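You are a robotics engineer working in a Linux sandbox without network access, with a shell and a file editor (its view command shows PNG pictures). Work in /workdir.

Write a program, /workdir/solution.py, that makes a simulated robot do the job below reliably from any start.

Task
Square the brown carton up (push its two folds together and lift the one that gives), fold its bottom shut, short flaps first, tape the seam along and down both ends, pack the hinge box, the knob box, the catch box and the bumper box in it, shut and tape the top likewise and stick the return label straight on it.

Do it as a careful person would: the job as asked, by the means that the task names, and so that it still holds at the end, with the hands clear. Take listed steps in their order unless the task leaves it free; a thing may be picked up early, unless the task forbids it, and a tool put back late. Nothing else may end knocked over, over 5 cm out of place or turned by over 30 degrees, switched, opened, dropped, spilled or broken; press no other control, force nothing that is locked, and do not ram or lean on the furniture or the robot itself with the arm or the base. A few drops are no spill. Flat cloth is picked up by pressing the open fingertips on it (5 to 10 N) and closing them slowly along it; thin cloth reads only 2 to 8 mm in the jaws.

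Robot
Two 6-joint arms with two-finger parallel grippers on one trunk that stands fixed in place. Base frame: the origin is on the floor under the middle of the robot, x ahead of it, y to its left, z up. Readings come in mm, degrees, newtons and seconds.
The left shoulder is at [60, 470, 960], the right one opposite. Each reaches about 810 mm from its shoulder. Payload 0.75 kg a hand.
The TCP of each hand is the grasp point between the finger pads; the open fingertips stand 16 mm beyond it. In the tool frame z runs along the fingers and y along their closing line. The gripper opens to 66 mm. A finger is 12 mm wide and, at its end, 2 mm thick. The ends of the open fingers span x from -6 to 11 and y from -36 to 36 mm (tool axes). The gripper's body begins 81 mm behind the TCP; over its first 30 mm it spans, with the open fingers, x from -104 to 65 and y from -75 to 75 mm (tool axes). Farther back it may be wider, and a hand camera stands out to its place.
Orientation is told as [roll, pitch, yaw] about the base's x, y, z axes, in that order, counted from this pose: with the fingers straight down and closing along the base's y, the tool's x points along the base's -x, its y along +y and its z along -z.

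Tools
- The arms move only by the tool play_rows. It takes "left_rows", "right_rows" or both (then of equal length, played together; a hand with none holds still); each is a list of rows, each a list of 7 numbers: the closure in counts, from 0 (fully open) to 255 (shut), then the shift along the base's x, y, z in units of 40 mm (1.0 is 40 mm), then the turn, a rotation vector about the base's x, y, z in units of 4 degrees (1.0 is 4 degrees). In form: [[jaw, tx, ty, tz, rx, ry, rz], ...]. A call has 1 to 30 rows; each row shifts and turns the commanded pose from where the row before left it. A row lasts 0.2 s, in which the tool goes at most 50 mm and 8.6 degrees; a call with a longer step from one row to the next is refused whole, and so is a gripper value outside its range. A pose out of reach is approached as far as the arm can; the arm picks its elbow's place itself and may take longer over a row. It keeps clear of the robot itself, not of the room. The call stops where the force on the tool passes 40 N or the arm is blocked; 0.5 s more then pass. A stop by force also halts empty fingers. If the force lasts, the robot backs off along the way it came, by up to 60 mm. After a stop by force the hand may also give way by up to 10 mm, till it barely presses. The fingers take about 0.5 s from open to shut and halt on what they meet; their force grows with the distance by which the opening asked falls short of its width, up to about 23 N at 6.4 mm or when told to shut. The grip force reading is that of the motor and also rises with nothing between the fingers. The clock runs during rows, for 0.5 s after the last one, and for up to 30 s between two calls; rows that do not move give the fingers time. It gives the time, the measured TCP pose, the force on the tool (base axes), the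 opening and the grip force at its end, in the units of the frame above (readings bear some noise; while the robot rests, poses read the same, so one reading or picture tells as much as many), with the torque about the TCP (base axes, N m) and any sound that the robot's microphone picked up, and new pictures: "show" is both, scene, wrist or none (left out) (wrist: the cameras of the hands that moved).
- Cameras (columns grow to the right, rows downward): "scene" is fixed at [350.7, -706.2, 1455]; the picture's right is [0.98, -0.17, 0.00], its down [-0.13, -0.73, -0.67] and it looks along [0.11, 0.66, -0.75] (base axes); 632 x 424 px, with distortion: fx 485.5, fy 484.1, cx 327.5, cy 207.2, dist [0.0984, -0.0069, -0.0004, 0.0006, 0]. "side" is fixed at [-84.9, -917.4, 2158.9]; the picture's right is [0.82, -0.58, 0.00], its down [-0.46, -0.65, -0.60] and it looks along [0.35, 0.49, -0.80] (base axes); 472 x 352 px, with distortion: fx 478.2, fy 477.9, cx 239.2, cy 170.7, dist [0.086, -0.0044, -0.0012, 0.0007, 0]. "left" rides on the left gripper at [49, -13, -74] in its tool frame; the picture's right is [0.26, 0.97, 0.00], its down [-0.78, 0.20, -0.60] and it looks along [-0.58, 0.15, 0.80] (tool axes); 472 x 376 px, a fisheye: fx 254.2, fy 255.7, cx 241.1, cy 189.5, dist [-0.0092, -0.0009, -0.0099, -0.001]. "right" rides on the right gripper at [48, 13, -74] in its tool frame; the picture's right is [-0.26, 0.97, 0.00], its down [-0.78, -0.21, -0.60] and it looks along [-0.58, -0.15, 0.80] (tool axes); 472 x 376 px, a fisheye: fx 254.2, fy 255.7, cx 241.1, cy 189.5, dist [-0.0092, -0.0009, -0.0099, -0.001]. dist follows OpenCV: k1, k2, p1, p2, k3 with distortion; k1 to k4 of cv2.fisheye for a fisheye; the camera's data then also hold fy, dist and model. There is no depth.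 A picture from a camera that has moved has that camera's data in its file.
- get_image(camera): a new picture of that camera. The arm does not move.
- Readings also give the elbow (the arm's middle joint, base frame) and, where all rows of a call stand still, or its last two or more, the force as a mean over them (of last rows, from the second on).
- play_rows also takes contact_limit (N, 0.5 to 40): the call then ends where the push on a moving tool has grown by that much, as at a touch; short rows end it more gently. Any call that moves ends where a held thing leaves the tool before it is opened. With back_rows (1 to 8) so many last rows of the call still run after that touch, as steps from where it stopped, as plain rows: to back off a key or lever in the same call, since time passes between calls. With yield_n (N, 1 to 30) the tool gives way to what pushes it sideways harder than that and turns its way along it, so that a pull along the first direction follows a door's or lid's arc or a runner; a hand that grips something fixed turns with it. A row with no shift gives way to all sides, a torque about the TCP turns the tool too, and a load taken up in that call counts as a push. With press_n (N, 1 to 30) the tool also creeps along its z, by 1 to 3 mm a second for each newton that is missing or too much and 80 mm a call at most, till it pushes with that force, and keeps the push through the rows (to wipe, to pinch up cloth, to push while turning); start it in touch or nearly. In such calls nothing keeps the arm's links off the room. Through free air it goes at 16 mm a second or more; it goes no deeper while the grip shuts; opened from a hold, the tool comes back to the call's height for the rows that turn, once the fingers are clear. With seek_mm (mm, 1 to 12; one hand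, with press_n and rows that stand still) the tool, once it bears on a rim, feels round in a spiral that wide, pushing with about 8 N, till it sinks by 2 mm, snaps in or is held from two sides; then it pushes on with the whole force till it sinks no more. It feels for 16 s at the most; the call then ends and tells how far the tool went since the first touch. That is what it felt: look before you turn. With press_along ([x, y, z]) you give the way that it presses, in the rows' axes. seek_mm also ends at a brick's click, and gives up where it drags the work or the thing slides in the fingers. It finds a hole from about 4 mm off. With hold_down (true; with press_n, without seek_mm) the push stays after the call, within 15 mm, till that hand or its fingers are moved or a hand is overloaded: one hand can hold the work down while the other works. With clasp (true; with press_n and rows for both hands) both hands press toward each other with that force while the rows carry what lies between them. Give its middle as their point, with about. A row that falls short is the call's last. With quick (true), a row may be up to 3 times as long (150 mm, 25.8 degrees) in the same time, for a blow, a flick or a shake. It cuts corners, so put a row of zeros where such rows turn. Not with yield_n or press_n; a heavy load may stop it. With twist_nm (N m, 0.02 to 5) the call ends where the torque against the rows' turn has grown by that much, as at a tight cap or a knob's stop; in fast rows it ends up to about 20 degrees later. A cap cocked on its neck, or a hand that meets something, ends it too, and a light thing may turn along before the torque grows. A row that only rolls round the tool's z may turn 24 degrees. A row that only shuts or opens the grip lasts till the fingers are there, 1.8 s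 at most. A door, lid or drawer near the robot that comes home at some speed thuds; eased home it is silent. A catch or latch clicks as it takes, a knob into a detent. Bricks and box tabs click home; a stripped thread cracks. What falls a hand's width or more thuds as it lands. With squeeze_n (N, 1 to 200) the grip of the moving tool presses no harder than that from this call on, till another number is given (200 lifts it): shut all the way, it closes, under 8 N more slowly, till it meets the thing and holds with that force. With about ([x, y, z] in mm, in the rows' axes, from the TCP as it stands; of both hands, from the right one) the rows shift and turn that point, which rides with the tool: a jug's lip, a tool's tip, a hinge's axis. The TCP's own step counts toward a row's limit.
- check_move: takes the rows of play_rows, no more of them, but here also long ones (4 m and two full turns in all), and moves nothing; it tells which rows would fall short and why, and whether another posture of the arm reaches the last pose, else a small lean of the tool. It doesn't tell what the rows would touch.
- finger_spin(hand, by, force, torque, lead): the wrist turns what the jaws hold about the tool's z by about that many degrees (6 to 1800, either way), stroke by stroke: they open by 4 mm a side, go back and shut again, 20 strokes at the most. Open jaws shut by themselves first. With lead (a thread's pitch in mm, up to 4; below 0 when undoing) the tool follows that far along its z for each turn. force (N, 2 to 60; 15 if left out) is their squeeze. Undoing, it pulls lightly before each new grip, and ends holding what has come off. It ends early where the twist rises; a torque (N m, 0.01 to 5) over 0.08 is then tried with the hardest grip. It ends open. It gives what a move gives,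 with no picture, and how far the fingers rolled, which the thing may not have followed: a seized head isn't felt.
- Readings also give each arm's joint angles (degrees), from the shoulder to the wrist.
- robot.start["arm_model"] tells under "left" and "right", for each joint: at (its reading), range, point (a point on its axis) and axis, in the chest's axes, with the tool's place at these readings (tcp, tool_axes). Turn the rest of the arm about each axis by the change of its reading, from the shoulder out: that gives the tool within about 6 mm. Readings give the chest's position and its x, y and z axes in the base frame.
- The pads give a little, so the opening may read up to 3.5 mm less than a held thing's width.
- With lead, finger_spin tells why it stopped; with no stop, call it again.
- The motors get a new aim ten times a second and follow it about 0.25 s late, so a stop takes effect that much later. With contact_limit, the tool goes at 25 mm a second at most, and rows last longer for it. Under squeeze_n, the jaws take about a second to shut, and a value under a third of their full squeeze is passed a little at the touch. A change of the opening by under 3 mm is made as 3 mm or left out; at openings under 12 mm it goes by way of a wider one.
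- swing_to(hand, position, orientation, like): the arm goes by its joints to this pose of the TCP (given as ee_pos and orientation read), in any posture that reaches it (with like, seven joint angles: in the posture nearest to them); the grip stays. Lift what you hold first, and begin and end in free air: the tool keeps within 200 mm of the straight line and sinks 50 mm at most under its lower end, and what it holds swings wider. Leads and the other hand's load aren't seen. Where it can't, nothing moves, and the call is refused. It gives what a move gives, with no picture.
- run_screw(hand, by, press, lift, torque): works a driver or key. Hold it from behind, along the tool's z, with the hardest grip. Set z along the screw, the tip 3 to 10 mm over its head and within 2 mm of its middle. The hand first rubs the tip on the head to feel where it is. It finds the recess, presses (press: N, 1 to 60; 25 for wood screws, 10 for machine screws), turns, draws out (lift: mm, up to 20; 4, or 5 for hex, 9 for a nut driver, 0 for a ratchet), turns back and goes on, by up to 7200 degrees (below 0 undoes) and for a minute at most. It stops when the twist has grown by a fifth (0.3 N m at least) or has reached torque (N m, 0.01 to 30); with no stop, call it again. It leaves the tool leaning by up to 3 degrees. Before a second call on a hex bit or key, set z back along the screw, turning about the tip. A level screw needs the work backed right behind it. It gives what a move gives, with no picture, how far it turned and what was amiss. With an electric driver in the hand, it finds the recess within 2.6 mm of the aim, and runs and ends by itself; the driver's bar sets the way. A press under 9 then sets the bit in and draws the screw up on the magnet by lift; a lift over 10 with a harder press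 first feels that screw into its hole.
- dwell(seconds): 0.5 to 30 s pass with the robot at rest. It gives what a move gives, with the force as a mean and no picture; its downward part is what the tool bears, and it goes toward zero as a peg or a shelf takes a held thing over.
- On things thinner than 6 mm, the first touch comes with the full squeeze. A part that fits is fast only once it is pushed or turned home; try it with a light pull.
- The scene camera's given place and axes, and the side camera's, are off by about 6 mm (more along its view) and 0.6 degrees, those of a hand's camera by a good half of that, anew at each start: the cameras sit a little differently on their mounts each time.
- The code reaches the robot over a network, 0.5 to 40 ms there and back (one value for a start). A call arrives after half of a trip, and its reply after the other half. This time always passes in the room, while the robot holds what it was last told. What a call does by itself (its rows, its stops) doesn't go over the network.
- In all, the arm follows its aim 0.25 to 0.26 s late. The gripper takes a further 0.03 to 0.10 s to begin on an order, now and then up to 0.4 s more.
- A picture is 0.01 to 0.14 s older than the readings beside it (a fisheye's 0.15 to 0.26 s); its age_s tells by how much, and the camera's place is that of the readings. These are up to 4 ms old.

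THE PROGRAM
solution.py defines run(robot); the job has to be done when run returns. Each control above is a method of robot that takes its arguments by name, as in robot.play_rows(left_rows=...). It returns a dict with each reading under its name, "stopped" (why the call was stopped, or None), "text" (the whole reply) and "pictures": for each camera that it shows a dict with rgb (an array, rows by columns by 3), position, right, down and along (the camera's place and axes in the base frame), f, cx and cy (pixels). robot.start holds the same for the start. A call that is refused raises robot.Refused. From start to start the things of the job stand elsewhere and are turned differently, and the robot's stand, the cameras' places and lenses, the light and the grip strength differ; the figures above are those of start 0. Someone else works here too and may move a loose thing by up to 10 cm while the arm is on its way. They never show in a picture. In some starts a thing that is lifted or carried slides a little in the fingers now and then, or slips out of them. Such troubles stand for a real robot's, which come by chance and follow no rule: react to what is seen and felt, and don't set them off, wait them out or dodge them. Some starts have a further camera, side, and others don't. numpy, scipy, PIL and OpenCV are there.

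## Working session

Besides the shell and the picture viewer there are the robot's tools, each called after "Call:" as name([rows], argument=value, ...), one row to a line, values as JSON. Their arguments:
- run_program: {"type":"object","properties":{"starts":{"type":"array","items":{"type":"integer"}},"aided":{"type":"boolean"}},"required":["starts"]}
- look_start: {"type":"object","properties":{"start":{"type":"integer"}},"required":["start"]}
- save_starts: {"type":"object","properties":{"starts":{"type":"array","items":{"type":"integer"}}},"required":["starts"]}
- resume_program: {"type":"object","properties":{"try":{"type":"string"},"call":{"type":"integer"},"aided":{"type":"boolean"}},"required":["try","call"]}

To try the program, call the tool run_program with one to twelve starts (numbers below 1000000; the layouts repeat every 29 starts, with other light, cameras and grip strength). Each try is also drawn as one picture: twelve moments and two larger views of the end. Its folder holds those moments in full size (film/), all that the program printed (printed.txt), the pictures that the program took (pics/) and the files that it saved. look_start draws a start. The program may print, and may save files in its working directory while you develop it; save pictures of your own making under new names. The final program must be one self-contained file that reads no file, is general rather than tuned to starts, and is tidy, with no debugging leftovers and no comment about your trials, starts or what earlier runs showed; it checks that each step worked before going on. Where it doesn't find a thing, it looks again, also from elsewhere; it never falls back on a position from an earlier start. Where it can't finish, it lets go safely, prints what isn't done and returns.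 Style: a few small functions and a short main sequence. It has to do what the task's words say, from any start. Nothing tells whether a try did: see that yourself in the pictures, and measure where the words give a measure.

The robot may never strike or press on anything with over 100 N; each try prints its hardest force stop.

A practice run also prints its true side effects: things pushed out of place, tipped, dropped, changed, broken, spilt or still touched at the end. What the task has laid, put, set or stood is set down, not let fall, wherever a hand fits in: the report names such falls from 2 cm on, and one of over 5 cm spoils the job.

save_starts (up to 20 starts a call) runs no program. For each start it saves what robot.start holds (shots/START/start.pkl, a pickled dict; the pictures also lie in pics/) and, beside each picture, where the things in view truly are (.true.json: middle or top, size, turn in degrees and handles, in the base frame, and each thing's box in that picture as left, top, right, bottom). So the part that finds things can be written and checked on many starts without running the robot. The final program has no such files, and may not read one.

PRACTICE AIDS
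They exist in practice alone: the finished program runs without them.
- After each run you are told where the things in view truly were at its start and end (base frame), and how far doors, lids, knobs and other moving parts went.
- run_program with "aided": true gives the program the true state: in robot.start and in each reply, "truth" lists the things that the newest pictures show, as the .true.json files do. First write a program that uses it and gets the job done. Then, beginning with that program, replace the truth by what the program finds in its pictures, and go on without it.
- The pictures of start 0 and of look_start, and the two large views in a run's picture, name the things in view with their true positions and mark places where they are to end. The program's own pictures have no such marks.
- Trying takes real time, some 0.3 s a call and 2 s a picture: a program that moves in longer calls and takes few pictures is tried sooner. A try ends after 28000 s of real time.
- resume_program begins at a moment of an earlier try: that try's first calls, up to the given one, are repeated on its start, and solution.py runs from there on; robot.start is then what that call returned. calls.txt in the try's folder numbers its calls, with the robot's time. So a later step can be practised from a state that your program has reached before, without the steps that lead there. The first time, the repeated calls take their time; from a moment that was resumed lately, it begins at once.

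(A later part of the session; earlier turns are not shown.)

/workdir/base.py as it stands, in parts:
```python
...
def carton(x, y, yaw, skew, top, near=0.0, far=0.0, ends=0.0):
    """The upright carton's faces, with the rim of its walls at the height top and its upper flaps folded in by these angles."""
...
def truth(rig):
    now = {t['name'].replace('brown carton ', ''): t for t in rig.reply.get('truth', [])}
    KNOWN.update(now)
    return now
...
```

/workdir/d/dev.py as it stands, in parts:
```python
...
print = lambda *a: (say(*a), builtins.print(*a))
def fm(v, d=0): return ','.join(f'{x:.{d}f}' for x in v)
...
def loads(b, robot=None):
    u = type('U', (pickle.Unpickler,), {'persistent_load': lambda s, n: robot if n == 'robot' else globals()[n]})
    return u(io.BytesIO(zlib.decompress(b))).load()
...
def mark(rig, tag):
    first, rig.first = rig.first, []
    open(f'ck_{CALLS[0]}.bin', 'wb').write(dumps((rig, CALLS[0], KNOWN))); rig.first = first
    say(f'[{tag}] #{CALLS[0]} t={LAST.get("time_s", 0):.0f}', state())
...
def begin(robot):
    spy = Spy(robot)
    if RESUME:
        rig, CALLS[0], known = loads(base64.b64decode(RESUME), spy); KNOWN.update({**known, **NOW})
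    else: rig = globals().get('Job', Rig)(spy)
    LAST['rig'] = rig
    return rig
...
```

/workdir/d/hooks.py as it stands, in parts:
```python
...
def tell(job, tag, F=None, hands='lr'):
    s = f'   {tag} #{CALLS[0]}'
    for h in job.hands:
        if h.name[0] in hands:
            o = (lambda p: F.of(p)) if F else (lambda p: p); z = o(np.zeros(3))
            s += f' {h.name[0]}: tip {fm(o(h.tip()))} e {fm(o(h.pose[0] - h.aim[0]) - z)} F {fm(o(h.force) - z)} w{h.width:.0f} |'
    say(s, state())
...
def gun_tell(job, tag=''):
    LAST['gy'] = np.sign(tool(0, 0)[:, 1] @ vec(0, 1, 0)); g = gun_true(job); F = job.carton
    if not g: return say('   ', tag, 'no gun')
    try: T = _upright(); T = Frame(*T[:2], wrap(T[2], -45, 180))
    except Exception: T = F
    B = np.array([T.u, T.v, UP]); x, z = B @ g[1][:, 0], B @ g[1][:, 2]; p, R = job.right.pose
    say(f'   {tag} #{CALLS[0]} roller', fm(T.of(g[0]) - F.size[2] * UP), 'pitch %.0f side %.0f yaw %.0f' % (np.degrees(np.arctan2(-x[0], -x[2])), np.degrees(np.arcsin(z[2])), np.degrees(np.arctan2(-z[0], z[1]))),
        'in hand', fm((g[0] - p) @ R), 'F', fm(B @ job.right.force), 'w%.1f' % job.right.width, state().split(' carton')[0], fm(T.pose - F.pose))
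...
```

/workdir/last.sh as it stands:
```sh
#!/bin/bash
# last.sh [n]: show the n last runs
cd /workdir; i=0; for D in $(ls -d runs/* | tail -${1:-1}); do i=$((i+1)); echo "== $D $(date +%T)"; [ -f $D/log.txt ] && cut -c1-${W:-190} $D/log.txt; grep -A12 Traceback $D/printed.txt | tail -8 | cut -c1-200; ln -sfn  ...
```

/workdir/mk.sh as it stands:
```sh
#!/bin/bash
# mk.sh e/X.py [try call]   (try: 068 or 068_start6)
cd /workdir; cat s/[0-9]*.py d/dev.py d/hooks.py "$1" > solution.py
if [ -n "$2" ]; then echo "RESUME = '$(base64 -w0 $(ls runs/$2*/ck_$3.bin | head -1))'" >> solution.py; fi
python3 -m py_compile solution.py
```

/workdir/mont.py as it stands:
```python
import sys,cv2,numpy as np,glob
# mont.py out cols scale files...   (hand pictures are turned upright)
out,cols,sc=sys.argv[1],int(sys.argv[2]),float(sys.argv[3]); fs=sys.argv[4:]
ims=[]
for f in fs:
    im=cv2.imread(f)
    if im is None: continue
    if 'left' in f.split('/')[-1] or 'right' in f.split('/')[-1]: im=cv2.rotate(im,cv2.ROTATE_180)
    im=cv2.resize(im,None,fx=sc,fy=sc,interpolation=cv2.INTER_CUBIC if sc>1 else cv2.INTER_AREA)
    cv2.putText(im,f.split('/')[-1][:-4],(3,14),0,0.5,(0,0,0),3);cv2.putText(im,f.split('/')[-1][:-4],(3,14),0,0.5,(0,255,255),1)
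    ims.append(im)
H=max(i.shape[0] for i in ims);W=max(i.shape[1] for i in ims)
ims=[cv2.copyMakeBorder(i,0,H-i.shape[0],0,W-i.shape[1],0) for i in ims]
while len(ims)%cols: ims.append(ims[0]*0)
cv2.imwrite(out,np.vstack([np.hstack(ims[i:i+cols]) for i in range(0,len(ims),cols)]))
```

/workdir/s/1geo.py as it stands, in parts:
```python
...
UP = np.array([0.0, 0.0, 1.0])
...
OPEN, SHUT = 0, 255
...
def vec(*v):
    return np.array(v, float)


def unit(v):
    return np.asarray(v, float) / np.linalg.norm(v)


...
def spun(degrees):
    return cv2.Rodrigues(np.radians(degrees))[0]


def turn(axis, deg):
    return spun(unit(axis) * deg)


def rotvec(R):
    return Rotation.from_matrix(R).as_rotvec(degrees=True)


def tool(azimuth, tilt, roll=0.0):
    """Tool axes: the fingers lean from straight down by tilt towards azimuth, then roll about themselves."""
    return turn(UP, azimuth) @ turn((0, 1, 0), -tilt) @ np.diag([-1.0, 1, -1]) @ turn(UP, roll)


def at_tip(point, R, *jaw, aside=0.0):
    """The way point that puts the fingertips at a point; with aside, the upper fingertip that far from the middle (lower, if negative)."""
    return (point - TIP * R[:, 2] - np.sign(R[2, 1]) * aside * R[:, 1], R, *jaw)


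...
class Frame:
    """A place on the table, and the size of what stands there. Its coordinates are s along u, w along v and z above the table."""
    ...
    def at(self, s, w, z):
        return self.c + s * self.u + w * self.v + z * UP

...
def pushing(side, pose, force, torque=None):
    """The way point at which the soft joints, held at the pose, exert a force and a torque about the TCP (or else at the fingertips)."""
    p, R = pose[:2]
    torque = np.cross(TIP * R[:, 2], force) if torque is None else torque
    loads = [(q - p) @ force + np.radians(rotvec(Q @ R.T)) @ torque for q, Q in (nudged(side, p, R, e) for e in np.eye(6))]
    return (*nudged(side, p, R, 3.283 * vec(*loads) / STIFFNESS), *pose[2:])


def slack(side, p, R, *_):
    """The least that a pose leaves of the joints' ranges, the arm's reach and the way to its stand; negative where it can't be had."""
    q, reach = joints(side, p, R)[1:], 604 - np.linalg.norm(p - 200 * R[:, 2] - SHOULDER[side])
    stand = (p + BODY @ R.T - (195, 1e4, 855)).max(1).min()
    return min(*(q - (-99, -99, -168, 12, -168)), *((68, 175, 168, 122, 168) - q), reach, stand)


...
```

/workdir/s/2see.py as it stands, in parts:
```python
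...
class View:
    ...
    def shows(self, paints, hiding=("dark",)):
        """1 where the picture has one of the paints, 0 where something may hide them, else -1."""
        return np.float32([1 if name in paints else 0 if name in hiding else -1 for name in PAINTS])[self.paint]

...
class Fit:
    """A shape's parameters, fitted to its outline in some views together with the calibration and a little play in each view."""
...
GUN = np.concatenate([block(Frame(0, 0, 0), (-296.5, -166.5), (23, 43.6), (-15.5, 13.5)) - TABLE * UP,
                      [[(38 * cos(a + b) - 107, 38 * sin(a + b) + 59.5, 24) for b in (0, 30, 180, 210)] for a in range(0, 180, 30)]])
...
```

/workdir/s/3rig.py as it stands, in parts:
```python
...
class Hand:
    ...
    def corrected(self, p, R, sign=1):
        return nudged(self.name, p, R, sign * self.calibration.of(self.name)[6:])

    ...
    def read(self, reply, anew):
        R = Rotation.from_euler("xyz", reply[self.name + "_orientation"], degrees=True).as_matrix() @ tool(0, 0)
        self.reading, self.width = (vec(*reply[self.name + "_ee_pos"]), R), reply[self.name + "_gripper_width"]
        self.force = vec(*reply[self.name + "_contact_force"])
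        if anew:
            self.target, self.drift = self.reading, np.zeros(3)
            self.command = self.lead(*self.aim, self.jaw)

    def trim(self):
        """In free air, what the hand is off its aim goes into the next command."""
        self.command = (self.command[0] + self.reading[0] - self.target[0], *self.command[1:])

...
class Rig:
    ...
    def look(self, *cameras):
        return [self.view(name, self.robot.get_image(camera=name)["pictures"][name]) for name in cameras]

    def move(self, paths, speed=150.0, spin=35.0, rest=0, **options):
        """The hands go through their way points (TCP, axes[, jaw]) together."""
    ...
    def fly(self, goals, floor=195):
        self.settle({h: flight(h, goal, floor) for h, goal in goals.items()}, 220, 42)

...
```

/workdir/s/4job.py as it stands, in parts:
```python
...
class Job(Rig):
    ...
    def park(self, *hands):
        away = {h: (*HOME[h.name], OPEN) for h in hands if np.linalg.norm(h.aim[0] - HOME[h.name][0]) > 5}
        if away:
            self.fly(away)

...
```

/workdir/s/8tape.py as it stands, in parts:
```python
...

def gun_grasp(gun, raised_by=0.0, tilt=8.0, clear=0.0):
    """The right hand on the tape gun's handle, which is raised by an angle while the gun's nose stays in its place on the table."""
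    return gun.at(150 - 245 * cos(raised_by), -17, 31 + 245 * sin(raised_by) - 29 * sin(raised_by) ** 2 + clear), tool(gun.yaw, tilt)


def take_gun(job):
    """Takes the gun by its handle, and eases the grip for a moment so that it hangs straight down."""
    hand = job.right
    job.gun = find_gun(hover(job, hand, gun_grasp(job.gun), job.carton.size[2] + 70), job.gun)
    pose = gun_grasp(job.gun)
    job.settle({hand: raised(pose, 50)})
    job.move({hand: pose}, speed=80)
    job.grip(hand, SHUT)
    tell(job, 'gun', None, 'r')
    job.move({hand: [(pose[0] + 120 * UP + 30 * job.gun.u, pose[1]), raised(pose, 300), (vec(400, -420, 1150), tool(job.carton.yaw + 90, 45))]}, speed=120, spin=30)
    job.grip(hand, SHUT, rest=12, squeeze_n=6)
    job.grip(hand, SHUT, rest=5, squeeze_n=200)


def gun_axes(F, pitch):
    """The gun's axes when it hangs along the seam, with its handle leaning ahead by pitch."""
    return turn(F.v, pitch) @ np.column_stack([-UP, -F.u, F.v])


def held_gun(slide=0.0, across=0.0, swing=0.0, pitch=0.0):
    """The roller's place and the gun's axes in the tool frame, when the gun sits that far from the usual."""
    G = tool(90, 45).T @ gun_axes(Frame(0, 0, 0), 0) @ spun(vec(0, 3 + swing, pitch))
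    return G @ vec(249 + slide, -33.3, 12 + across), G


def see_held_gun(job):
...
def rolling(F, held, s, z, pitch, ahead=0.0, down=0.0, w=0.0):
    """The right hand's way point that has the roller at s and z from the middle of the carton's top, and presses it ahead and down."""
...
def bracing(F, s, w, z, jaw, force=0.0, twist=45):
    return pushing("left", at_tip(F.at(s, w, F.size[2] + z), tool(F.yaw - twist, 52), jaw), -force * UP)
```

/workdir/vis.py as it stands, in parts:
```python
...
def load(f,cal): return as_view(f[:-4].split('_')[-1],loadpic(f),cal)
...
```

```bash
cd /workdir; cat > t_r1.py <<'E'
from vis import *
def HH(sw):
    G = tool(90, sw).T @ gun_axes(Frame(0, 0, 0), 0) @ spun(vec(0, 3,0)); return G @ vec(249, -33.3, 12), G
def bracing(F, s, w, z, jaw, force=0.0, twist=45,t=50):
    return pushing("left", at_tip(F.at(s, w, F.size[2] + z), tool(F.yaw - twist, t), jaw), -force * UP)
for yaw in (-40,-45,-50):
  for x,y in ((350,-125),(370,-125),(370,-95),(400,-75),(400,-95),(400,-115),(430,-75),(430,-95)):
    o=[]
    for sw in (45,55,62):
      H=HH(sw); a,b=99,99
      for top in (177,103):
        F=Frame(x,y,yaw,(227,157,top)); P=lambda *a:rolling(F,H,*a)
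        a=min(a,*[int(slack('right',*P(*a))) for a in ((-160,20,-5,0,0,-130),(-150,-50,-8),(-125,-50,-8,5),(-100,14,5,5,10),(105,14,10,5,10))])
        b=min(b,*[int(slack('right',*P(*a))) for a in ((135,5,87),(126,-45,87,-6))])
      o.append((a,b))
    print(yaw,x,y,o,[[int(slack('left',*bracing(Frame(x,y,yaw,(227,157,top)),*a))) for a in ((60,0,70,OPEN,0,30),(60,0,0,OPEN,12),(0,58,0,SHUT,15,58))] for top in (177,103)])
E
python3 t_r1.py; cat t_p3.py | head -40
```

```text
-40 350 -125 [(30, -10), (18, 0), (12, 4)] [[23, 14, 26], [16, 9, 19]]
-40 370 -125 [(29, -20), (16, -5), (9, 0)] [[16, 10, 23], [17, 5, 16]]
-40 370 -95 [(30, -20), (17, -4), (11, 1)] [[25, 18, 27], [14, 12, 21]]
-40 400 -75 [(30, -33), (16, -16), (8, -5)] [[27, 17, 25], [16, 11, 19]]
-40 400 -95 [(29, -35), (15, -18), (7, -5)] [[22, 12, 22], [19, 7, 16]]
-40 400 -115 [(28, -38), (14, -20), (6, -6)] [[8, 5, 19], [15, 2, 13]]
-40 430 -75 [(30, -63), (15, -28), (6, -20)] [[20, 10, 20], [19, 5, 14]]
-40 430 -95 [(28, -65), (14, -30), (4, -20)] [[6, 2, 17], [14, 0, 11]]
-45 350 -125 [(30, 0), (17, 6), (10, 9)] [[21, 11, 22], [19, 6, 16]]
-45 370 -125 [(31, -5), (18, 2), (11, 6)] [[11, 6, 19], [16, 2, 13]]
-45 370 -95 [(29, -3), (15, 3), (7, 7)] [[26, 15, 24], [18, 10, 17]]
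-45 400 -75 [(30, -13), (16, -1), (7, 3)] [[25, 14, 21], [20, 9, 15]]
-45 400 -95 [(31, -16), (17, -2), (9, 2)] [[18, 8, 18], [18, 4, 13]]
-45 400 -115 [(30, -20), (18, -3), (12, 2)] [[2, -3, 14], [13, -2, 9]]
-45 430 -75 [(32, -25), (18, -11), (9, -2)] [[14, 5, 15], [17, 2, 10]]
-45 430 -95 [(31, -28), (17, -12), (10, -3)] [[0, -7, 11], [12, -7, 6]]
-50 350 -125 [(27, 6), (13, 11), (4, 14)] [[15, 7, 18], [17, 3, 12]]
-50 370 -125 [(28, 2), (14, 8), (5, 11)] [[5, -3, 13], [14, -2, 8]]
-50 370 -95 [(27, 4), (12, 9), (2, 12)] [[24, 12, 19], [21, 7, 14]]
-50 400 -75 [(28, 0), (12, 5), (2, 9)] [[23, 10, 17], [20, 6, 11]]
-50 400 -95 [(28, -1), (13, 5), (4, 8)] [[11, 2, 13], [16, 0, 8]]
-50 400 -115 [(29, -2), (15, 4), (6, 8)] [[-3, -13, 8], [10, -10, 4]]
-50 430 -75 [(29, -9), (14, 0), (4, 4)] [[8, -3, 9], [15, -3, 4]]
-50 430 -95 [(30, -10), (15, 0), (6, 4)] [[-6, -18, 2], [9, -10, 0]]
from t_p1 import *
JS=loads(open('v/jobs.bin','rb').read()); ims=[]
for s in range(29):
    j=J(); j.__dict__.update(JS[s]); t=time.time(); m0=plan_square(j,j.carton)[0]
    C=[Frame(x, y, yaw, j.carton.size) for x in range(430, 500, 15) for y in range(-300, -50, 25) for yaw in (-102, -110, -118)]
    F=max(C,key=lambda F:min(plan_square(j,F)[0],25)-0.01*np.linalg.norm(F.pose-(450,-170,-105))); m,l,r=plan_square(j,F); th=j.things(j.carton); l0=l; l=wedging(F,l)
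    w,via=plan_slide(j,F); room = min(gap(a.towards(b, k), th) for a, b in ((j.carton, via), (via, F)) for k in (0.3, 0.5, 0.7, 0.9))
    print(s,'%.0fs'%(time.time()-t),j.carton.pose.round(),'%.0f'%m0,F.pose.round(),'%.0f'%m,'L%d %d %d'%(l0,slack('left',*l),clearance(cloud(*l),th)),'R %d %d'%(ease('right',r),clearance(cloud(*r[0]),th)),'via',via.pose[:2].round(),'%.0f %.0f'%(w,room))
```

```bash
cd /workdir; python3 - <<'E'
p='s/8tape.py'; t=open(p).read()
t=t.replace("tool(job.carton.yaw + 90, 45))]}","tool(job.carton.yaw + 90, SWING))]}").replace("tool(90, 45).T","tool(90, SWING).T").replace("tool(F.yaw - twist, 52)","tool(F.yaw - twist, 50)")
t=t.replace("def gun_grasp(","SWING = 55  # between the fingers and the tape gun that hangs from them\n\n\ndef gun_grasp(")
open(p,'w').write(t)
E
cat > e/b1.py <<'E'
def run(robot):
    job = begin(robot); job.park(job.left); take_gun(job); L, R = job.hands; F = job.carton
    held = see_held_gun(job); gun_tell(job)
    def go(*ws, speed=45, rest=1, **k):
        job.move({R: [rolling(F, held, *w) for w in ws]}, speed=speed, spin=25, rest=rest, **k); job.look('right'); gun_tell(job, str(ws[-1]))
    job.fly({L: bracing(F, 60, 0, 70, OPEN, 0, 30)}, F.size[2] + 60)
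    job.move({L: [bracing(F, 60, 0, 30, OPEN, 3, 35), bracing(F, 60, 0, 2, OPEN, 14)]}, speed=60, rest=1); tell(job, 'braced', F, 'l')
    go((-60, 30, 0, 0, 0, -190), (-165, 20, -5, 0, 0, -130), (-165, -20, -8), (-150, -52, -8), speed=130, rest=2); R.trim()
    held = see_held_gun(job); mark(job, 'hover')
    go((-126, -52, -8), (-126, -52, -8, 6))
    go((-126, -32, -8, 6, -4)); go((-126, -10, -8, 6, -4))
    go((-126, -4, -8, 1.5, -4), (-126, 10, -5, 1.5, -4), (-116, 18, 0, 3, -2))
    go((-104, 15, 6, 2, 10)); go((-70, 15, 6, 4, 10)); job.look('scene')
    job.move({L: [bracing(F, 60, 0, 22, OPEN), bracing(F, 40, 75, 25, SHUT, 0, 58), bracing(F, 0, 58, 20, SHUT, 0, 58)]}, speed=80)
    job.move({L: bracing(F, 0, 58, 2, SHUT, 16, 58)}, speed=50, rest=1); tell(job, 'aside', F, 'l')
    go((0, 15, 6, 4, 10), speed=60); go((80, 15, 10, 4, 10), speed=60); job.look('scene'); mark(job, 'along')
E
./mk.sh e/b1.py 080 152
```

```text
(no output)
```

Call:
resume_program(try="080_start16", call=152, aided=true)

```text
start 16: the program ran to its end; ended at 382 s after 35 calls; force stops 0; side effects: return carton back bottom is still touched; return gun is still touched; picture: runs/082_start16/film.png
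truly, at the start (base frame, mm): brown carton middle [363.0, -314.0, 742.0], turned -68.0 degrees; hinge box middle [572.0, -130.0, 755.0], turned 54.0 degrees; brown carton inside top [322.0, -331.0, 818.0], turned -68.0 degrees; knob box middle [420.0, -51.0, 760.0], turned 133.0 degrees; catch box middle [406.0, 128.0, 754.0], turned -17.0 degrees; bumper box middle [292.0, -99.0, 752.0], turned 52.0 degrees; return label middle [530.0, 22.0, 815.0], turned -102.0 degrees; brown carton left wall middle [350.0, -282.0, 748.0], turned to 2.0 degrees (shut 90.0, open 0.0); brown carton left bottom flap middle [271.0, -314.0, 748.0], turned to 0.0 degrees (shut 90.0, open 0.0); brown carton front bottom flap middle [281.0, -348.0, 742.0], turned to 0.0 degrees (shut 90.0, open 0.0); brown carton back wall middle [420.0, -453.0, 751.0], turned to 178.0 degrees (shut 90.0, open 0.0); brown carton left top flap middle [428.0, -249.0, 748.0], turned to 0.0 degrees (shut 90.0, open 0.0); brown carton front top flap middle [445.0, -280.0, 742.0], turned to 0.0 degrees (shut 90.0, open 0.0); brown carton back bottom flap middle [338.0, -487.0, 751.0], turned to 0.0 degrees (shut 90.0, open 0.0); brown carton back top flap middle [503.0, -419.0, 751.0], turned to 0.0 degrees (shut 90.0, open 0.0); brown carton right wall middle [434.0, -486.0, 744.0], turned to 2.0 degrees (shut 90.0, open 0.0)
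truly, at the end (base frame, mm): brown carton middle [315.0, -179.0, 866.0], turned -44.0 degrees; hinge box middle [557.0, 192.0, 755.0], turned 90.0 degrees; brown carton inside top [369.0, -124.0, 911.0], turned -44.0 degrees; knob box middle [377.0, 191.0, 760.0], turned 90.0 degrees; catch box middle [287.0, 197.0, 754.0], turned 89.0 degrees; bumper box middle [468.0, 209.0, 752.0], turned -90.0 degrees; return label middle [530.0, 22.0, 815.0], turned -102.0 degrees; brown carton back bottom flap middle [400.0, -100.0, 917.0], turned to 90.5 degrees (shut 90.0, open 0.0); brown carton back wall middle [426.0, -73.0, 866.0], turned to 92.2 degrees (shut 90.0, open 0.0); brown carton left bottom flap middle [317.0, -75.0, 910.0], turned to 94.8 degrees (shut 90.0, open 0.0); brown carton right bottom flap middle [425.0, -177.0, 910.0], turned to 95.4 degrees (shut 90.0, open 0.0); brown carton front bottom flap middle [342.0, -152.0, 917.0], turned to 90.5 degrees (shut 90.0, open 0.0); blue tape gun middle [431.0, -190.0, 1062.0], turned 174.0 degrees; brown carton left wall middle [291.0, -48.0, 866.0], turned to 87.8 degrees (shut 90.0, open 0.0); brown carton right wall middle [451.0, -204.0, 866.0], turned to 87.8 degrees (shut 90.0, open 0.0); brown carton back top flap middle [426.0, -73.0, 778.0], turned to 0.7 degrees (shut 90.0, open 0.0)
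truly, parts that move: brown carton left wall turns from 90 (shut) to 0 (open) degrees: 2 at the start, 2 to 87.9 on the way, 87.8 at the end; brown carton left bottom flap turns from 90 (shut) to 0 (open) degrees: 0 at the start, 0 to 94.9 on the way, 94.8 at the end; brown carton front bottom flap turns from 90 (shut) to 0 (open) degrees: 0 at the start, 0 to 90.5 on the way, 90.5 at the end; brown carton back wall turns from 90 (shut) to 0 (open) degrees: 178 at the start, 92.1 to 178 on the way, 92.2 at the end; brown carton left top flap turns from 90 (shut) to 0 (open) degrees: 0 at the start, 0 to 0 on the way, -0 at the end; brown carton front top flap turns from 90 (shut) to 0 (open) degrees: 0 at the start, 0 to 1.4 on the way, 1.4 at the end; brown carton back bottom flap turns from 90 (shut) to 0 (open) degrees: 0 at the start, 0 to 90.5 on the way, 90.5 at the end; brown carton back top flap turns from 90 (shut) to 0 (open) degrees: 0 at the start, 0 to 0.8 on the way, 0.7 at the end
```

```bash
cd /workdir; W=230 ./last.sh; ls P/ | grep scene.png | tail -2
```

```text
== runs/082_start16 23:58:53
  #155_1 gun  413,-705,6 err 11,3,1 0.96/91 
   gun #158 r: tip 323,-731,755 e 0,1,0 F 0,-2,3 w22 |  Kbf=53 lbf=95 lw=88 carton:315,-179,866 y-44 t90 inside:368,-125,911 y-44
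[take_gun] #161 t=345  Kbf=53 fbf=53 lbf=95 lw=88 rbf=95 carton:315,-179,866 y-44 t90 inside:368,-125,911 y-44
   held -0.3,1.7,-0.8,0.1 0.95/60 202,-33,146
    #162 roller 260,-192,-23 pitch -1 side -3 yaw 0 in hand 203,-32,146 F 4,2,-2 w21.8  Kbf=53 fbf=53 lbf=95 lw=88 rbf=95 -4,-6,-0
   braced #164 l: tip 62,3,185 e 11,-1,51 F -5,-0,20 w66 |  Kbf=90 fbf=90 lbf=95 rbf=95 rw=88 carton:315,-179,866 y-44 t90 inside:369,-124,911 y-44
   (-150, -52, -8) #166 roller -142,7,-52 pitch -8 side 0 yaw -1 in hand 198,-36,147 F -5,6,-2 w21.8  Kbf=90 fbf=90 lbf=95 rbf=95 rw=88 -6,-4,1
   held -0.2,1.2,-0.6,0.1 0.92/59 202,-33,145
[hover] #167 t=359  Kbf=90 fbf=90 lbf=95 rbf=95 rw=88 carton:315,-179,866 y-44 t90 inside:369,-124,911 y-44
  #168 go:1 {'heard': 'rip'}
   (-126, -52, -8, 6) #169 roller -120,9,-40 pitch -5 side 0 yaw -3 in hand 205,1,145 F -2,-3,-4 w23.8  Kbf=90 fbf=90 lbf=95 rbf=95 rw=88 -6,-4,1
  #170 go:1 {'heard': 'rip'}
   (-126, -32, -8, 6, -4) #171 roller -123,10,-15 pitch -5 side -0 yaw -1 in hand 208,11,141 F -4,2,-8 w24.5  Kbf=90 fbf=90 lbf=95 rbf=95 rw=88 -6,-4,1
  #172 go:1 {'heard': 'rip'}
   (-126, -10, -8, 6, -4) #173 roller -38,7,33 pitch -21 side -2 yaw -1 in hand 213,-34,137 F -1,1,-5 w21.8  Kbf=90 fbf=90 lbf=95 rbf=95 rw=88 -6,-4,1
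   (-116, 18, 0, 3, -2) #175 roller -68,2,34 pitch -6 side -2 yaw 0 in hand 212,-34,137 F -4,7,-0 w21.8  Kbf=90 fbf=90 lbf=95 rbf=95 rw=88 -6,-4,1
  #176 go:1 {'heard': 'rip'}
   (-104, 15, 6, 2, 10) #177 roller -71,-14,14 pitch 2 side -4 yaw -1 in hand 211,-35,136 F -2,5,5 w21.8  Kbf=90 fbf=90 lbf=95 rbf=95 rw=88 -6,-4,1
   (-70, 15, 6, 4, 10) #179 roller -30,-14,14 pitch -1 side -4 yaw 2 in hand 211,-35,138 F -4,5,4 w21.8  Kbf=90 fbf=90 lbf=95 rbf=95 rw=88 -6,-4,1
  #181 !! hands (87, 0) slack (0, 'l', 1)
  #181 run:13 {'heard': 'rip'}
   aside #182 l: tip 1,61,185 e 12,-3,49 F 4,1,28 w0 |  Kbf=90 fbf=90 lbf=95 lw=88 rbf=95 carton:315,-179,866 y-44 t90 inside:369,-124,911 y-44
  #183 go:1 {'heard': 'rip'}
   (0, 15, 6, 4, 10) #184 roller 50,-1,13 pitch -2 side 0 yaw -1 in hand 203,-32,151 F -1,6,5 w21.8  Kbf=90 fbf=90 lbf=95 lw=88 rbf=95 -4,-6,0
  #185 go:1 {'heard': 'rip'}
   (80, 15, 10, 4, 10) #186 roller 135,-6,2 pitch 1 side -1 yaw -0 in hand 202,-30,153 F -2,-5,-8 w21.8  Kbf=90 fbf=90 lbf=95 lw=88 rbf=95 -4,-6,0
[along] #187 t=382  Kbf=90 fbf=90 lbf=95 lw=88 rbf=95 carton:315,-179,866 y-44 t90 inside:369,-124,911 y-44
223_scene.png
230_scene.png
```

```bash
cd /workdir; cat > e/b2.py <<'E'
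def run(robot):
    job = begin(robot); L, R = job.hands; F = job.carton
    held = see_held_gun(job)
    def go(*ws, speed=45, rest=1, **k):
        job.move({R: [rolling(F, held, *w) for w in ws]}, speed=speed, spin=25, rest=rest, **k); job.look('right'); gun_tell(job, str(ws[-1]))
    for f in (2, 3, 4, 5):
        go((-126, -58, -8, f), (-126, -48, -8, f))
        if 'rip' in open('log.txt').read(): break
    f += 0.5
    go((-126, -32, -8, f)); go((-126, -16, -8, f))
    go((-126, -8, -8, 1)); go((-126, 8, -5, 1), (-116, 16, 0, 0.5))
    go((-104, 15, 6, 0, 10)); go((-70, 15, 6, 0.5, 10)); job.look('scene')
    job.move({L: [bracing(F, 60, 0, 22, OPEN), bracing(F, 40, 70, 25, SHUT, 0, 55), bracing(F, 0, 58, 20, SHUT, 0, 55)]}, speed=80)
    job.move({L: bracing(F, 0, 58, 5, SHUT, 13, 55)}, speed=50, rest=1); tell(job, 'aside', F, 'l')
    go((0, 15, 6, 0.5, 10), speed=60); go((90, 15, 10, 0.5, 10), speed=60); job.look('scene'); mark(job, 'along')
    go((110, 15, 12, 0.5, 8)); go((122, 12, 15, 0.5, 3)); go((134, 5, 20)); go((136, -5, 50)); go((136, -15, 87)); job.look('scene'); mark(job, 'round')
    go((132, -15, 87)); go((126, -15, 87, -2)); go((126, -15, 87, -5)); go((126, -50, 87, -5)); job.look('scene'); mark(job, 'down')
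    go((140, -50, 87)); go((160, -30, 60)); go((190, 30, 20)); job.look('scene')
E
./mk.sh e/b2.py 082 167
```

```text
(no output)
```

Call:
resume_program(try="082_start16", call=167, aided=true)

```text
start 16: the program ran to its end; ended at 415 s after 56 calls; force stops 0; side effects: return carton back bottom is still touched; return gun is still touched; picture: runs/083_start16/film.png
truly, at the start (base frame, mm): brown carton middle [363.0, -314.0, 742.0], turned -68.0 degrees; hinge box middle [572.0, -130.0, 755.0], turned 54.0 degrees; brown carton inside top [322.0, -331.0, 818.0], turned -68.0 degrees; knob box middle [420.0, -51.0, 760.0], turned 133.0 degrees; catch box middle [406.0, 128.0, 754.0], turned -17.0 degrees; bumper box middle [292.0, -99.0, 752.0], turned 52.0 degrees; return label middle [530.0, 22.0, 815.0], turned -102.0 degrees; brown carton left wall middle [350.0, -282.0, 748.0], turned to 2.0 degrees (shut 90.0, open 0.0); brown carton left bottom flap middle [271.0, -314.0, 748.0], turned to 0.0 degrees (shut 90.0, open 0.0); brown carton front bottom flap middle [281.0, -348.0, 742.0], turned to 0.0 degrees (shut 90.0, open 0.0); brown carton back wall middle [420.0, -453.0, 751.0], turned to 178.0 degrees (shut 90.0, open 0.0); brown carton left top flap middle [428.0, -249.0, 748.0], turned to 0.0 degrees (shut 90.0, open 0.0); brown carton front top flap middle [445.0, -280.0, 742.0], turned to 0.0 degrees (shut 90.0, open 0.0); brown carton back bottom flap middle [338.0, -487.0, 751.0], turned to 0.0 degrees (shut 90.0, open 0.0); brown carton back top flap middle [503.0, -419.0, 751.0], turned to 0.0 degrees (shut 90.0, open 0.0); brown carton right wall middle [434.0, -486.0, 744.0], turned to 2.0 degrees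 (shut 90.0, open 0.0)
truly, at the end (base frame, mm): brown carton middle [315.0, -177.0, 866.0], turned -45.0 degrees; hinge box middle [557.0, 192.0, 755.0], turned 90.0 degrees; brown carton inside top [369.0, -122.0, 911.0], turned -45.0 degrees; knob box middle [377.0, 191.0, 760.0], turned 90.0 degrees; catch box middle [287.0, 197.0, 754.0], turned 89.0 degrees; bumper box middle [468.0, 209.0, 752.0], turned -90.0 degrees; return label middle [530.0, 22.0, 815.0], turned -102.0 degrees; brown carton back bottom flap middle [401.0, -99.0, 917.0], turned to 90.5 degrees (shut 90.0, open 0.0); brown carton back wall middle [427.0, -71.0, 866.0], turned to 92.2 degrees (shut 90.0, open 0.0); brown carton left bottom flap middle [318.0, -73.0, 910.0], turned to 94.8 degrees (shut 90.0, open 0.0); brown carton front bottom flap middle [342.0, -150.0, 917.0], turned to 90.4 degrees (shut 90.0, open 0.0); brown carton right bottom flap middle [425.0, -175.0, 910.0], turned to 95.4 degrees (shut 90.0, open 0.0); brown carton left wall middle [292.0, -45.0, 866.0], turned to 87.8 degrees (shut 90.0, open 0.0); blue tape gun middle [506.0, -259.0, 1090.0], turned 117.0 degrees; brown carton right wall middle [451.0, -203.0, 866.0], turned to 87.8 degrees (shut 90.0, open 0.0); brown carton back top flap middle [426.0, -73.0, 778.0], turned to 2.2 degrees (shut 90.0, open 0.0)
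truly, parts that move: brown carton left wall turns from 90 (shut) to 0 (open) degrees: 2 at the start, 2 to 87.9 on the way, 87.8 at the end; brown carton left bottom flap turns from 90 (shut) to 0 (open) degrees: 0 at the start, 0 to 97.6 on the way, 94.8 at the end; brown carton front bottom flap turns from 90 (shut) to 0 (open) degrees: 0 at the start, 0 to 90.6 on the way, 90.4 at the end; brown carton back wall turns from 90 (shut) to 0 (open) degrees: 178 at the start, 92.1 to 178 on the way, 92.2 at the end; brown carton left top flap turns from 90 (shut) to 0 (open) degrees: 0 at the start, 0 to 0 on the way, -0 at the end; brown carton front top flap turns from 90 (shut) to 0 (open) degrees: 0 at the start, 0 to 1.4 on the way, 1.4 at the end; brown carton back bottom flap turns from 90 (shut) to 0 (open) degrees: 0 at the start, 0 to 90.5 on the way, 90.5 at the end; brown carton back top flap turns from 90 (shut) to 0 (open) degrees: 0 at the start, 0 to 2.2 on the way, 2.2 at the end
```

```bash
cd /workdir; W=130 ./last.sh; ls P/ | grep scene.png | tail -5
```

```text
== runs/083_start16 00:05:45
   held -1.8,-0.3,0.1,0.6 0.61/27 204,-31,141
   (-126, -48, -8, 2) #170 roller -121,22,-45 pitch -8 side 7 yaw 0 in hand 202,-29,157 F -3,0,-8 w21.8  Kbf=90 fbf=90 lbf=95 rbf=
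   (-126, -48, -8, 3) #172 roller -121,25,-43 pitch -7 side 7 yaw 0 in hand 201,-21,159 F -4,-1,-7 w22.1  Kbf=90 fbf=90 lbf=95 rbf
   (-126, -48, -8, 4) #174 roller -122,23,-42 pitch -6 side 7 yaw 1 in hand 204,-11,156 F -3,-1,-8 w22.6  Kbf=90 fbf=90 lbf=95 rbf
   (-126, -48, -8, 5) #176 roller -121,20,-42 pitch -6 side 6 yaw -1 in hand 207,-1,154 F -4,0,-7 w23.5  Kbf=90 fbf=90 lbf=95 rbf=
   (-126, -32, -8, 5.5) #178 roller -120,21,-28 pitch -6 side 6 yaw -0 in hand 207,-1,154 F -4,-0,-8 w23.5  Kbf=90 fbf=90 lbf=95 r
   (-126, -16, -8, 5.5) #180 roller -122,21,-15 pitch -5 side 6 yaw 0 in hand 207,2,155 F -4,1,-8 w23.6  Kbf=90 fbf=90 lbf=95 rbf=
   (-126, -8, -8, 1) #182 roller -121,14,-8 pitch -7 side 5 yaw -1 in hand 208,-23,152 F -2,2,-7 w22.1  Kbf=90 fbf=90 lbf=95 rbf=9
   (-116, 16, 0, 0.5) #184 roller -105,16,14 pitch -0 side 5 yaw -1 in hand 208,-31,153 F -5,6,-1 w21.8  Kbf=90 fbf=90 lbf=95 rbf=
  #185 go:1 {'heard': 'rip'}
   (-104, 15, 6, 0, 10) #186 roller -102,11,14 pitch 7 side 5 yaw -2 in hand 207,-34,153 F -3,3,9 w21.8  Kbf=90 fbf=91 lbf=97 rbf=
  #187 go:1 {'heard': 'rip'}
   (-70, 15, 6, 0.5, 10) #188 roller -76,11,13 pitch 7 side 5 yaw -4 in hand 207,-33,154 F -3,2,10 w21.8  Kbf=90 fbf=91 lbf=98 rbf
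   aside #191 l: tip 0,60,185 e 9,-2,38 F -0,-1,22 w0 |  Kbf=90 fbf=91 lbf=98 lw=88 rbf=95 carton:315,-179,866 y-44 t90 inside:368
  #192 go:1 {'heard': 'rip'}
   (0, 15, 6, 0.5, 10) #193 roller -3,8,14 pitch 6 side 5 yaw -3 in hand 208,-33,153 F -1,3,10 w21.8  Kbf=90 fbf=91 lbf=98 lw=88 r
  #194 go:1 {'heard': 'rip, rip'}
   (90, 15, 10, 0.5, 10) #195 roller 83,9,14 pitch 10 side 5 yaw -2 in hand 209,-30,152 F -3,-2,6 w21.8  Kbf=90 Ktf=2 fbf=91 lbf=9
[along] #196 t=386  Kbf=90 Ktf=2 fbf=91 lbf=98 lw=88 rbf=95 carton:316,-178,866 y-44 t90 inside:370,-123,911 y-44
  #197 go:1 {'heard': 'rip'}
   (110, 15, 12, 0.5, 8) #198 roller 106,9,14 pitch 12 side 5 yaw -3 in hand 210,-30,151 F -3,-4,4 w21.8  Kbf=90 Ktf=2 fbf=91 lbf=
   (122, 12, 15, 0.5, 3) #200 roller 129,3,5 pitch 13 side 4 yaw -2 in hand 210,-30,151 F -4,-4,-7 w21.8  Kbf=90 Ktf=2 fbf=91 lbf=
   (134, 5, 20) #202 roller 128,10,7 pitch 20 side 5 yaw -4 in hand 209,-31,152 F -4,-4,-7 w21.8  Kbf=90 Ktf=2 fbf=90 lbf=98 lw=88
   (136, -5, 50) #204 roller 129,11,-4 pitch 49 side 3 yaw -5 in hand 210,-33,152 F -6,-4,-5 w21.8  Kbf=90 Ktf=2 fbf=90 lbf=96 lw=
   (136, -15, 87) #206 roller 126,11,-18 pitch 83 side 0 yaw -6 in hand 209,-42,152 F -8,-4,-3 w21.9  Kbf=90 Ktf=2 fbf=90 lbf=95 l
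[round] #207 t=399  Kbf=90 Ktf=2 fbf=90 lbf=95 lw=88 rbf=95 carton:317,-178,866 y-44 t90 inside:370,-123,911 y-44
   (132, -15, 87) #209 roller 127,12,-18 pitch 84 side 0 yaw -7 in hand 208,-43,153 F 12,7,-7 w21.9  Kbf=90 Ktf=2 fbf=90 lbf=95 lw
  #210 go:1 {'heard': 'rip'}
   (126, -15, 87, -2) #211 roller 127,12,-17 pitch 84 side 0 yaw -8 in hand 207,-45,153 F 15,5,-7 w22.3  Kbf=90 Ktf=2 fbf=90 lbf=9
   (126, -15, 87, -5) #213 roller 127,10,-17 pitch 84 side 0 yaw -7 in hand 208,-47,152 F 10,2,-3 w22.3  Kbf=90 Ktf=2 fbf=90 lbf=9
  #214 go:1 {'heard': 'rip'}
   (126, -50, 87, -5) #215 roller 127,12,-46 pitch 84 side 0 yaw -7 in hand 206,-48,152 F -0,-5,-1 w22.3  Kbf=90 Ktf=2 fbf=90 lbf=
[down] #216 t=404  Kbf=90 Ktf=2 fbf=90 lbf=95 lw=88 rbf=95 carton:315,-177,866 y-45 t90 inside:369,-122,911 y-45
   (140, -50, 87) #218 roller 133,15,-54 pitch 82 side 0 yaw -6 in hand 207,-48,152 F -8,-4,-2 w22.3  Kbf=90 Ktf=2 fbf=90 lbf=95 l
   (160, -30, 60) #220 roller 155,10,-40 pitch 57 side 3 yaw -4 in hand 210,-50,152 F 4,3,-7 w22.4  Kbf=90 Ktf=2 fbf=90 lbf=95 lw=
  #221 go:1 {'heard': 'snap'}
   (190, 30, 20) #222 roller 201,12,23 pitch 16 side 5 yaw -2 in hand 210,-51,151 F 4,3,-5 w22.4  Kbf=90 Ktf=2 fbf=90 lbf=95 lw=88
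233_scene.png
240_scene.png
251_scene.png
260_scene.png
267_scene.png
```

```bash
cd /workdir; ls P/*.png | head -3; python3 mont.py v/a.png 3 1 $(ls P/*right.png | sed -n '1p') $(ls runs/082_start16/pics/*right.png | sed -n '4p') P/233_scene.png P/251_scene.png P/260_scene.png P/267_scene.png; ls runs/082_start16/pics/*right.png | tr '\n' ' '
```

```text
P/211_right.png
P/212_right.png
P/214_right.png
runs/082_start16/pics/196_right.png runs/082_start16/pics/204_right.png runs/082_start16/pics/209_right.png runs/082_start16/pics/210_right.png runs/082_start16/pics/212_right.png runs/082_start16/pics/214_right.png runs/082_start16/pics/216_right.png runs/082_start16/pics/218_right.png runs/082_start16/pics/220_right.png runs/082_start16/pics/222_right.png runs/082_start16/pics/227_right.png runs/082_start16/pics/229_right.png 
```

View /workdir/v/a.png

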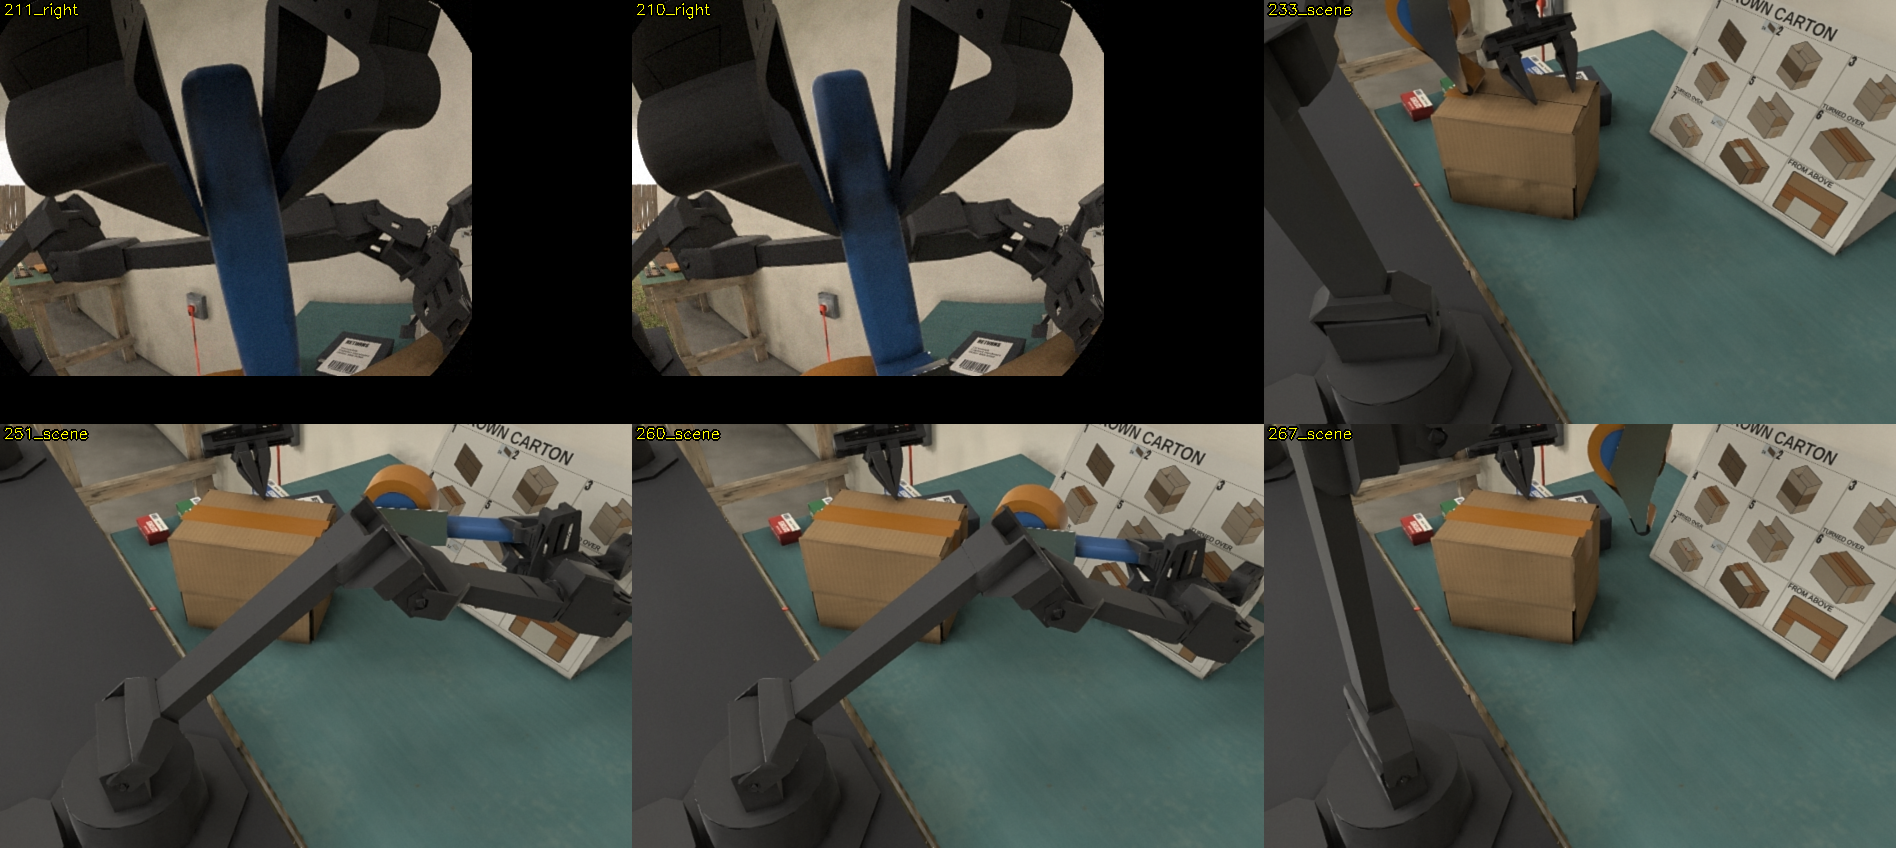

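```bash
cd /workdir; cat > t_g2.py <<'E'
from vis import *
import os
from scipy.optimize import least_squares
job,_,_=loads(open('runs/082_start16/ck_167.bin','rb').read())
def true_gun(g,y):
    c, h = vec(*g['centre']), vec(*g['handles'][0])
    def res(r):
        G = Rotation.from_rotvec(r).as_matrix(); ext = np.abs(G[2]) @ vec(307, 125, 58)
        return np.r_[G @ vec(-93.5, -17.5, 0) - (h - c), 10 * (G[:, 1] - y), np.degrees(np.arccos(G[2, 2])) - g['tilt'], 0.5 * (ext - (g['foot_top_z'][1] - g['foot_top_z'][0]))]
    x = unit(c - h); y0 = unit(y - (y @ x) * x)
    G = Rotation.from_rotvec(least_squares(res, Rotation.from_matrix(np.column_stack([x, y0, np.cross(x, y0)]) @ turn(UP, -10.6)).as_rotvec()).x).as_matrix()
    return c + G @ vec(141.5, -51, 0), G
D=[]
for run,sw in (('081',45),('082',55),('083',55)):
    L=[json.loads(l) for l in open(f'runs/{run}_start16/truth.jsonl')]; L=[l for l in L if l['cam']=='right']
    for l,f in zip(L,sorted(glob.glob(f'runs/{run}_start16/pics/*_right.png'))):
        g=[t for t in l['truth'] if 'gun' in t['name']]
        if not g or g[0]['centre'][2]<800: continue
        v=load(f,job.calibration); p,R=job.right.corrected(*v.read); c,G=true_gun(g[0],R[:,1]); D.append((f,sw,v,p,R,(c-p)@R,R.T@G))
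def prism(x0,x1,y0,y1,z0,z1,c):
    ring=[(y0+c,z0),(y1-c,z0),(y1,z0+c),(y1,z1-c),(y1-c,z1),(y0+c,z1),(y0,z1-c),(y0,z0+c)]
    return np.array([[(x0,*a),(x0,*b),(x1,*b),(x1,*a)] for a,b in zip(ring,ring[1:]+ring[:1])])
def fit(d,H,doubt=(10,10,6,4),reaches=(40,30,20,14,8,5,5)):
    f,sw,v,p,R,c,G=d
    G0=tool(90,sw).T@gun_axes(Frame(0,0,0),0)@spun(vec(0,3,0))
    def held(a,b,s,t):
        G=G0@spun(vec(0,s,t)); return G@vec(249+a,-33.3,12+b),G
    F=Fit(lambda *a:p+(held(*a)[0]+H@held(*a)[1].T)@R.T,np.zeros(4),doubt,[v],[v.shows(['blue'])],reaches)
    r,Gf=held(*F.values); return F,(r-c)@G,rotvec(G.T@Gf),p+(r+H@Gf.T)@R.T
if __name__=='__main__':
    for d in D:
        print(d[0][5:8],d[0][-13:-10],d[5].round(),end=' ')
        for H in (GUN[:6],prism(-296.5,-166.5,22.3,44.3,-15,15,4)):
            F,e,r,_=fit(d,H); print('|',fm(F.values),'%.2f/%d'%(F.share,F.agreed),'e',fm(e),end=' ')
        print()
E
python3 t_g2.py
```

```text
081 203 [176. -33. 176.] | -1,2,0,0 0.87/72 e -0,0,1 | -2,2,0,0 0.91/65 e -1,-0,0 
081 206 [177. -36. 180.] | 4,2,-0,0 0.78/61 e 1,4,-0 | 4,2,-0,0 0.80/59 e 1,4,-1 
081 210 [181. -32. 178.] | 4,4,1,-0 0.85/53 e -1,-2,3 | 4,3,0,-0 0.81/54 e -0,-1,2 
081 213 [189. -36. 169.] | 4,3,1,-1 0.86/62 e -1,-3,10 | 4,3,2,-1 0.88/65 e -1,-3,8 
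082 204 [202. -31. 146.] | -2,3,-1,0 0.91/62 e -1,-1,3 | -2,4,-1,0 0.94/57 e -2,-1,3 
082 209 [198. -36. 146.] | -2,3,-1,0 0.93/59 e 2,3,-1 | -2,3,-1,0 0.93/53 e 2,3,-2 
082 210 [198. -36. 146.] | -2,3,-0,0 0.92/55 e 2,4,-4 | -2,3,-0,0 0.94/55 e 2,3,-3 
082 212 [204.   2. 144.] | 0,3,-0,9 0.94/52 e 3,6,2 | 0,3,-0,9 0.97/50 e 2,6,1 
082 214 [207.  12. 140.] | 0,3,2,11 0.94/60 e 3,5,-3 | 0,3,2,11 0.98/54 e 2,5,-1 
082 216 [213. -33. 137.] | 3,2,2,1 0.93/49 e 0,5,0 | 3,2,3,1 0.93/46 e -0,5,-2 
082 218 [211. -34. 136.] | 3,2,2,1 0.84/45 e 1,5,1 | 2,2,3,1 0.97/52 e 1,5,-1 
082 220 [211. -34. 136.] | 2,3,3,1 0.89/49 e 1,5,-3 | 2,3,3,1 0.97/52 e 1,5,-2 
082 222 [211. -34. 137.] | 2,2,2,1 0.92/47 e 1,4,-0 | 2,2,3,1 0.97/50 e 1,5,-4 
082 227 [203. -31. 151.] | 2,2,-1,2 0.88/52 e 0,5,-2 | 3,2,-2,1 0.93/52 e 0,4,4 
082 229 [202. -29. 152.] | 2,2,-1,2 0.94/59 e -0,3,-3 | 2,2,-1,2 0.94/60 e -0,3,-3 
083 211 [200. -36. 154.] | 1,-6,-0,1 0.74/37 e -3,5,-19 | 6,-12,-5,0 0.92/40 e 2,4,-1 
083 212 [188. -56. 156.] | 1,-6,1,1 0.63/35 e 4,25,-31 | 3,-8,-1,1 0.85/41 e 6,25,-27 
083 214 [197. -29. 158.] | 2,-6,0,2 0.75/34 e -2,6,-24 | 2,-7,0,2 0.85/32 e -2,6,-25 
083 216 [201. -20. 156.] | 6,-11,-5,4 0.81/35 e 3,5,-2 | 5,-10,-2,5 0.87/32 e 1,7,-13 
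083 218 [206. -11. 152.] | 2,-6,1,6 0.91/37 e -3,5,-19 | 4,-9,-1,6 0.91/34 e -0,6,-13 
083 220 [194.  -4. 147.] | 3,-7,1,9 0.93/39 e 10,7,-23 | 2,-6,3,9 0.86/39 e 8,7,-31 
083 222 [195.  -2. 146.] | 2,-6,1,9 0.87/37 e 9,6,-22 | 1,-6,3,9 0.82/45 e 7,6,-28 
083 224 [205.  -1. 145.] | 6,-10,-3,9 0.93/40 e 7,6,1 | 5,-9,-2,9 0.97/38 e 6,7,-5 
083 226 [191. -43. 143.] | 6,-9,-1,4 0.82/32 e 22,23,-15 | 7,-11,-2,4 0.89/30 e 23,23,-13 
083 228 [210. -33. 149.] | 8,-11,-2,2 0.82/32 e 2,10,-5 | 8,-12,-2,2 0.91/30 e 2,9,-6 
083 230 [205. -58. 151.] | 8,-11,-3,2 0.84/33 e 4,32,-7 | 8,-12,-2,2 0.97/35 e 4,33,-13 
083 232 [ 198. -108.  148.] | 8,-11,-2,2 0.80/33 e 9,82,-13 | 8,-12,-1,2 0.97/38 e 9,84,-20 
083 237 [ 198. -117.  151.] | 8,-11,-3,2 0.88/38 e 16,90,-11 | 8,-12,-2,1 0.92/36 e 16,89,-14 
083 239 [205. -52. 150.] | 8,-11,-3,2 0.90/42 e 5,26,-4 | 8,-11,-2,2 0.97/39 e 4,28,-9 
083 242 [216. -54. 148.] | 8,-11,-4,2 0.86/40 e -3,29,6 | 8,-12,-2,2 0.94/44 e -3,29,-4 
083 244 [204. -29. 155.] | 8,-11,-3,2 0.87/40 e 1,2,-8 | 8,-11,-2,2 0.82/35 e 1,3,-13 
083 246 [218. -35. 156.] | 8,-11,-3,1 0.89/45 e -6,11,-4 | 8,-12,-2,1 0.94/54 e -6,11,-8 
083 248 [219. -42. 158.] | 8,-9,-4,0 0.88/41 e -6,15,2 | 8,-10,-4,0 0.93/39 e -6,15,1 
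083 250 [208. -41. 153.] | 9,-13,-6,-3 0.87/50 e -1,-4,9 | 10,-14,-6,-3 0.90/57 e -1,-4,8 
083 253 [208. -41. 153.] | 10,-13,-6,-3 0.89/59 e -1,-4,7 | 10,-14,-6,-3 0.91/60 e -1,-4,7 
083 255 [208. -44. 152.] | 9,-12,-6,-3 0.90/55 e -2,-4,9 | 9,-13,-6,-3 0.92/58 e -1,-4,8 
083 257 [209. -75. 153.] | 9,-12,-6,-4 0.89/54 e -4,25,7 | 9,-14,-6,-4 0.95/64 e -4,25,7 
083 259 [200. -55. 152.] | 9,-12,-5,-4 0.85/52 e 4,6,0 | 9,-13,-5,-4 0.94/56 e 4,6,-1 
083 262 [191. -35. 136.] | 9,-13,-6,-4 0.89/57 e 27,-4,10 | 9,-13,-5,-4 0.90/52 e 26,-2,4 
083 264 [149. -16. 114.] | 11,-11,-6,-4 0.92/50 e 75,23,-0 | 12,-12,-5,-4 0.93/54 e 74,24,-2 
```

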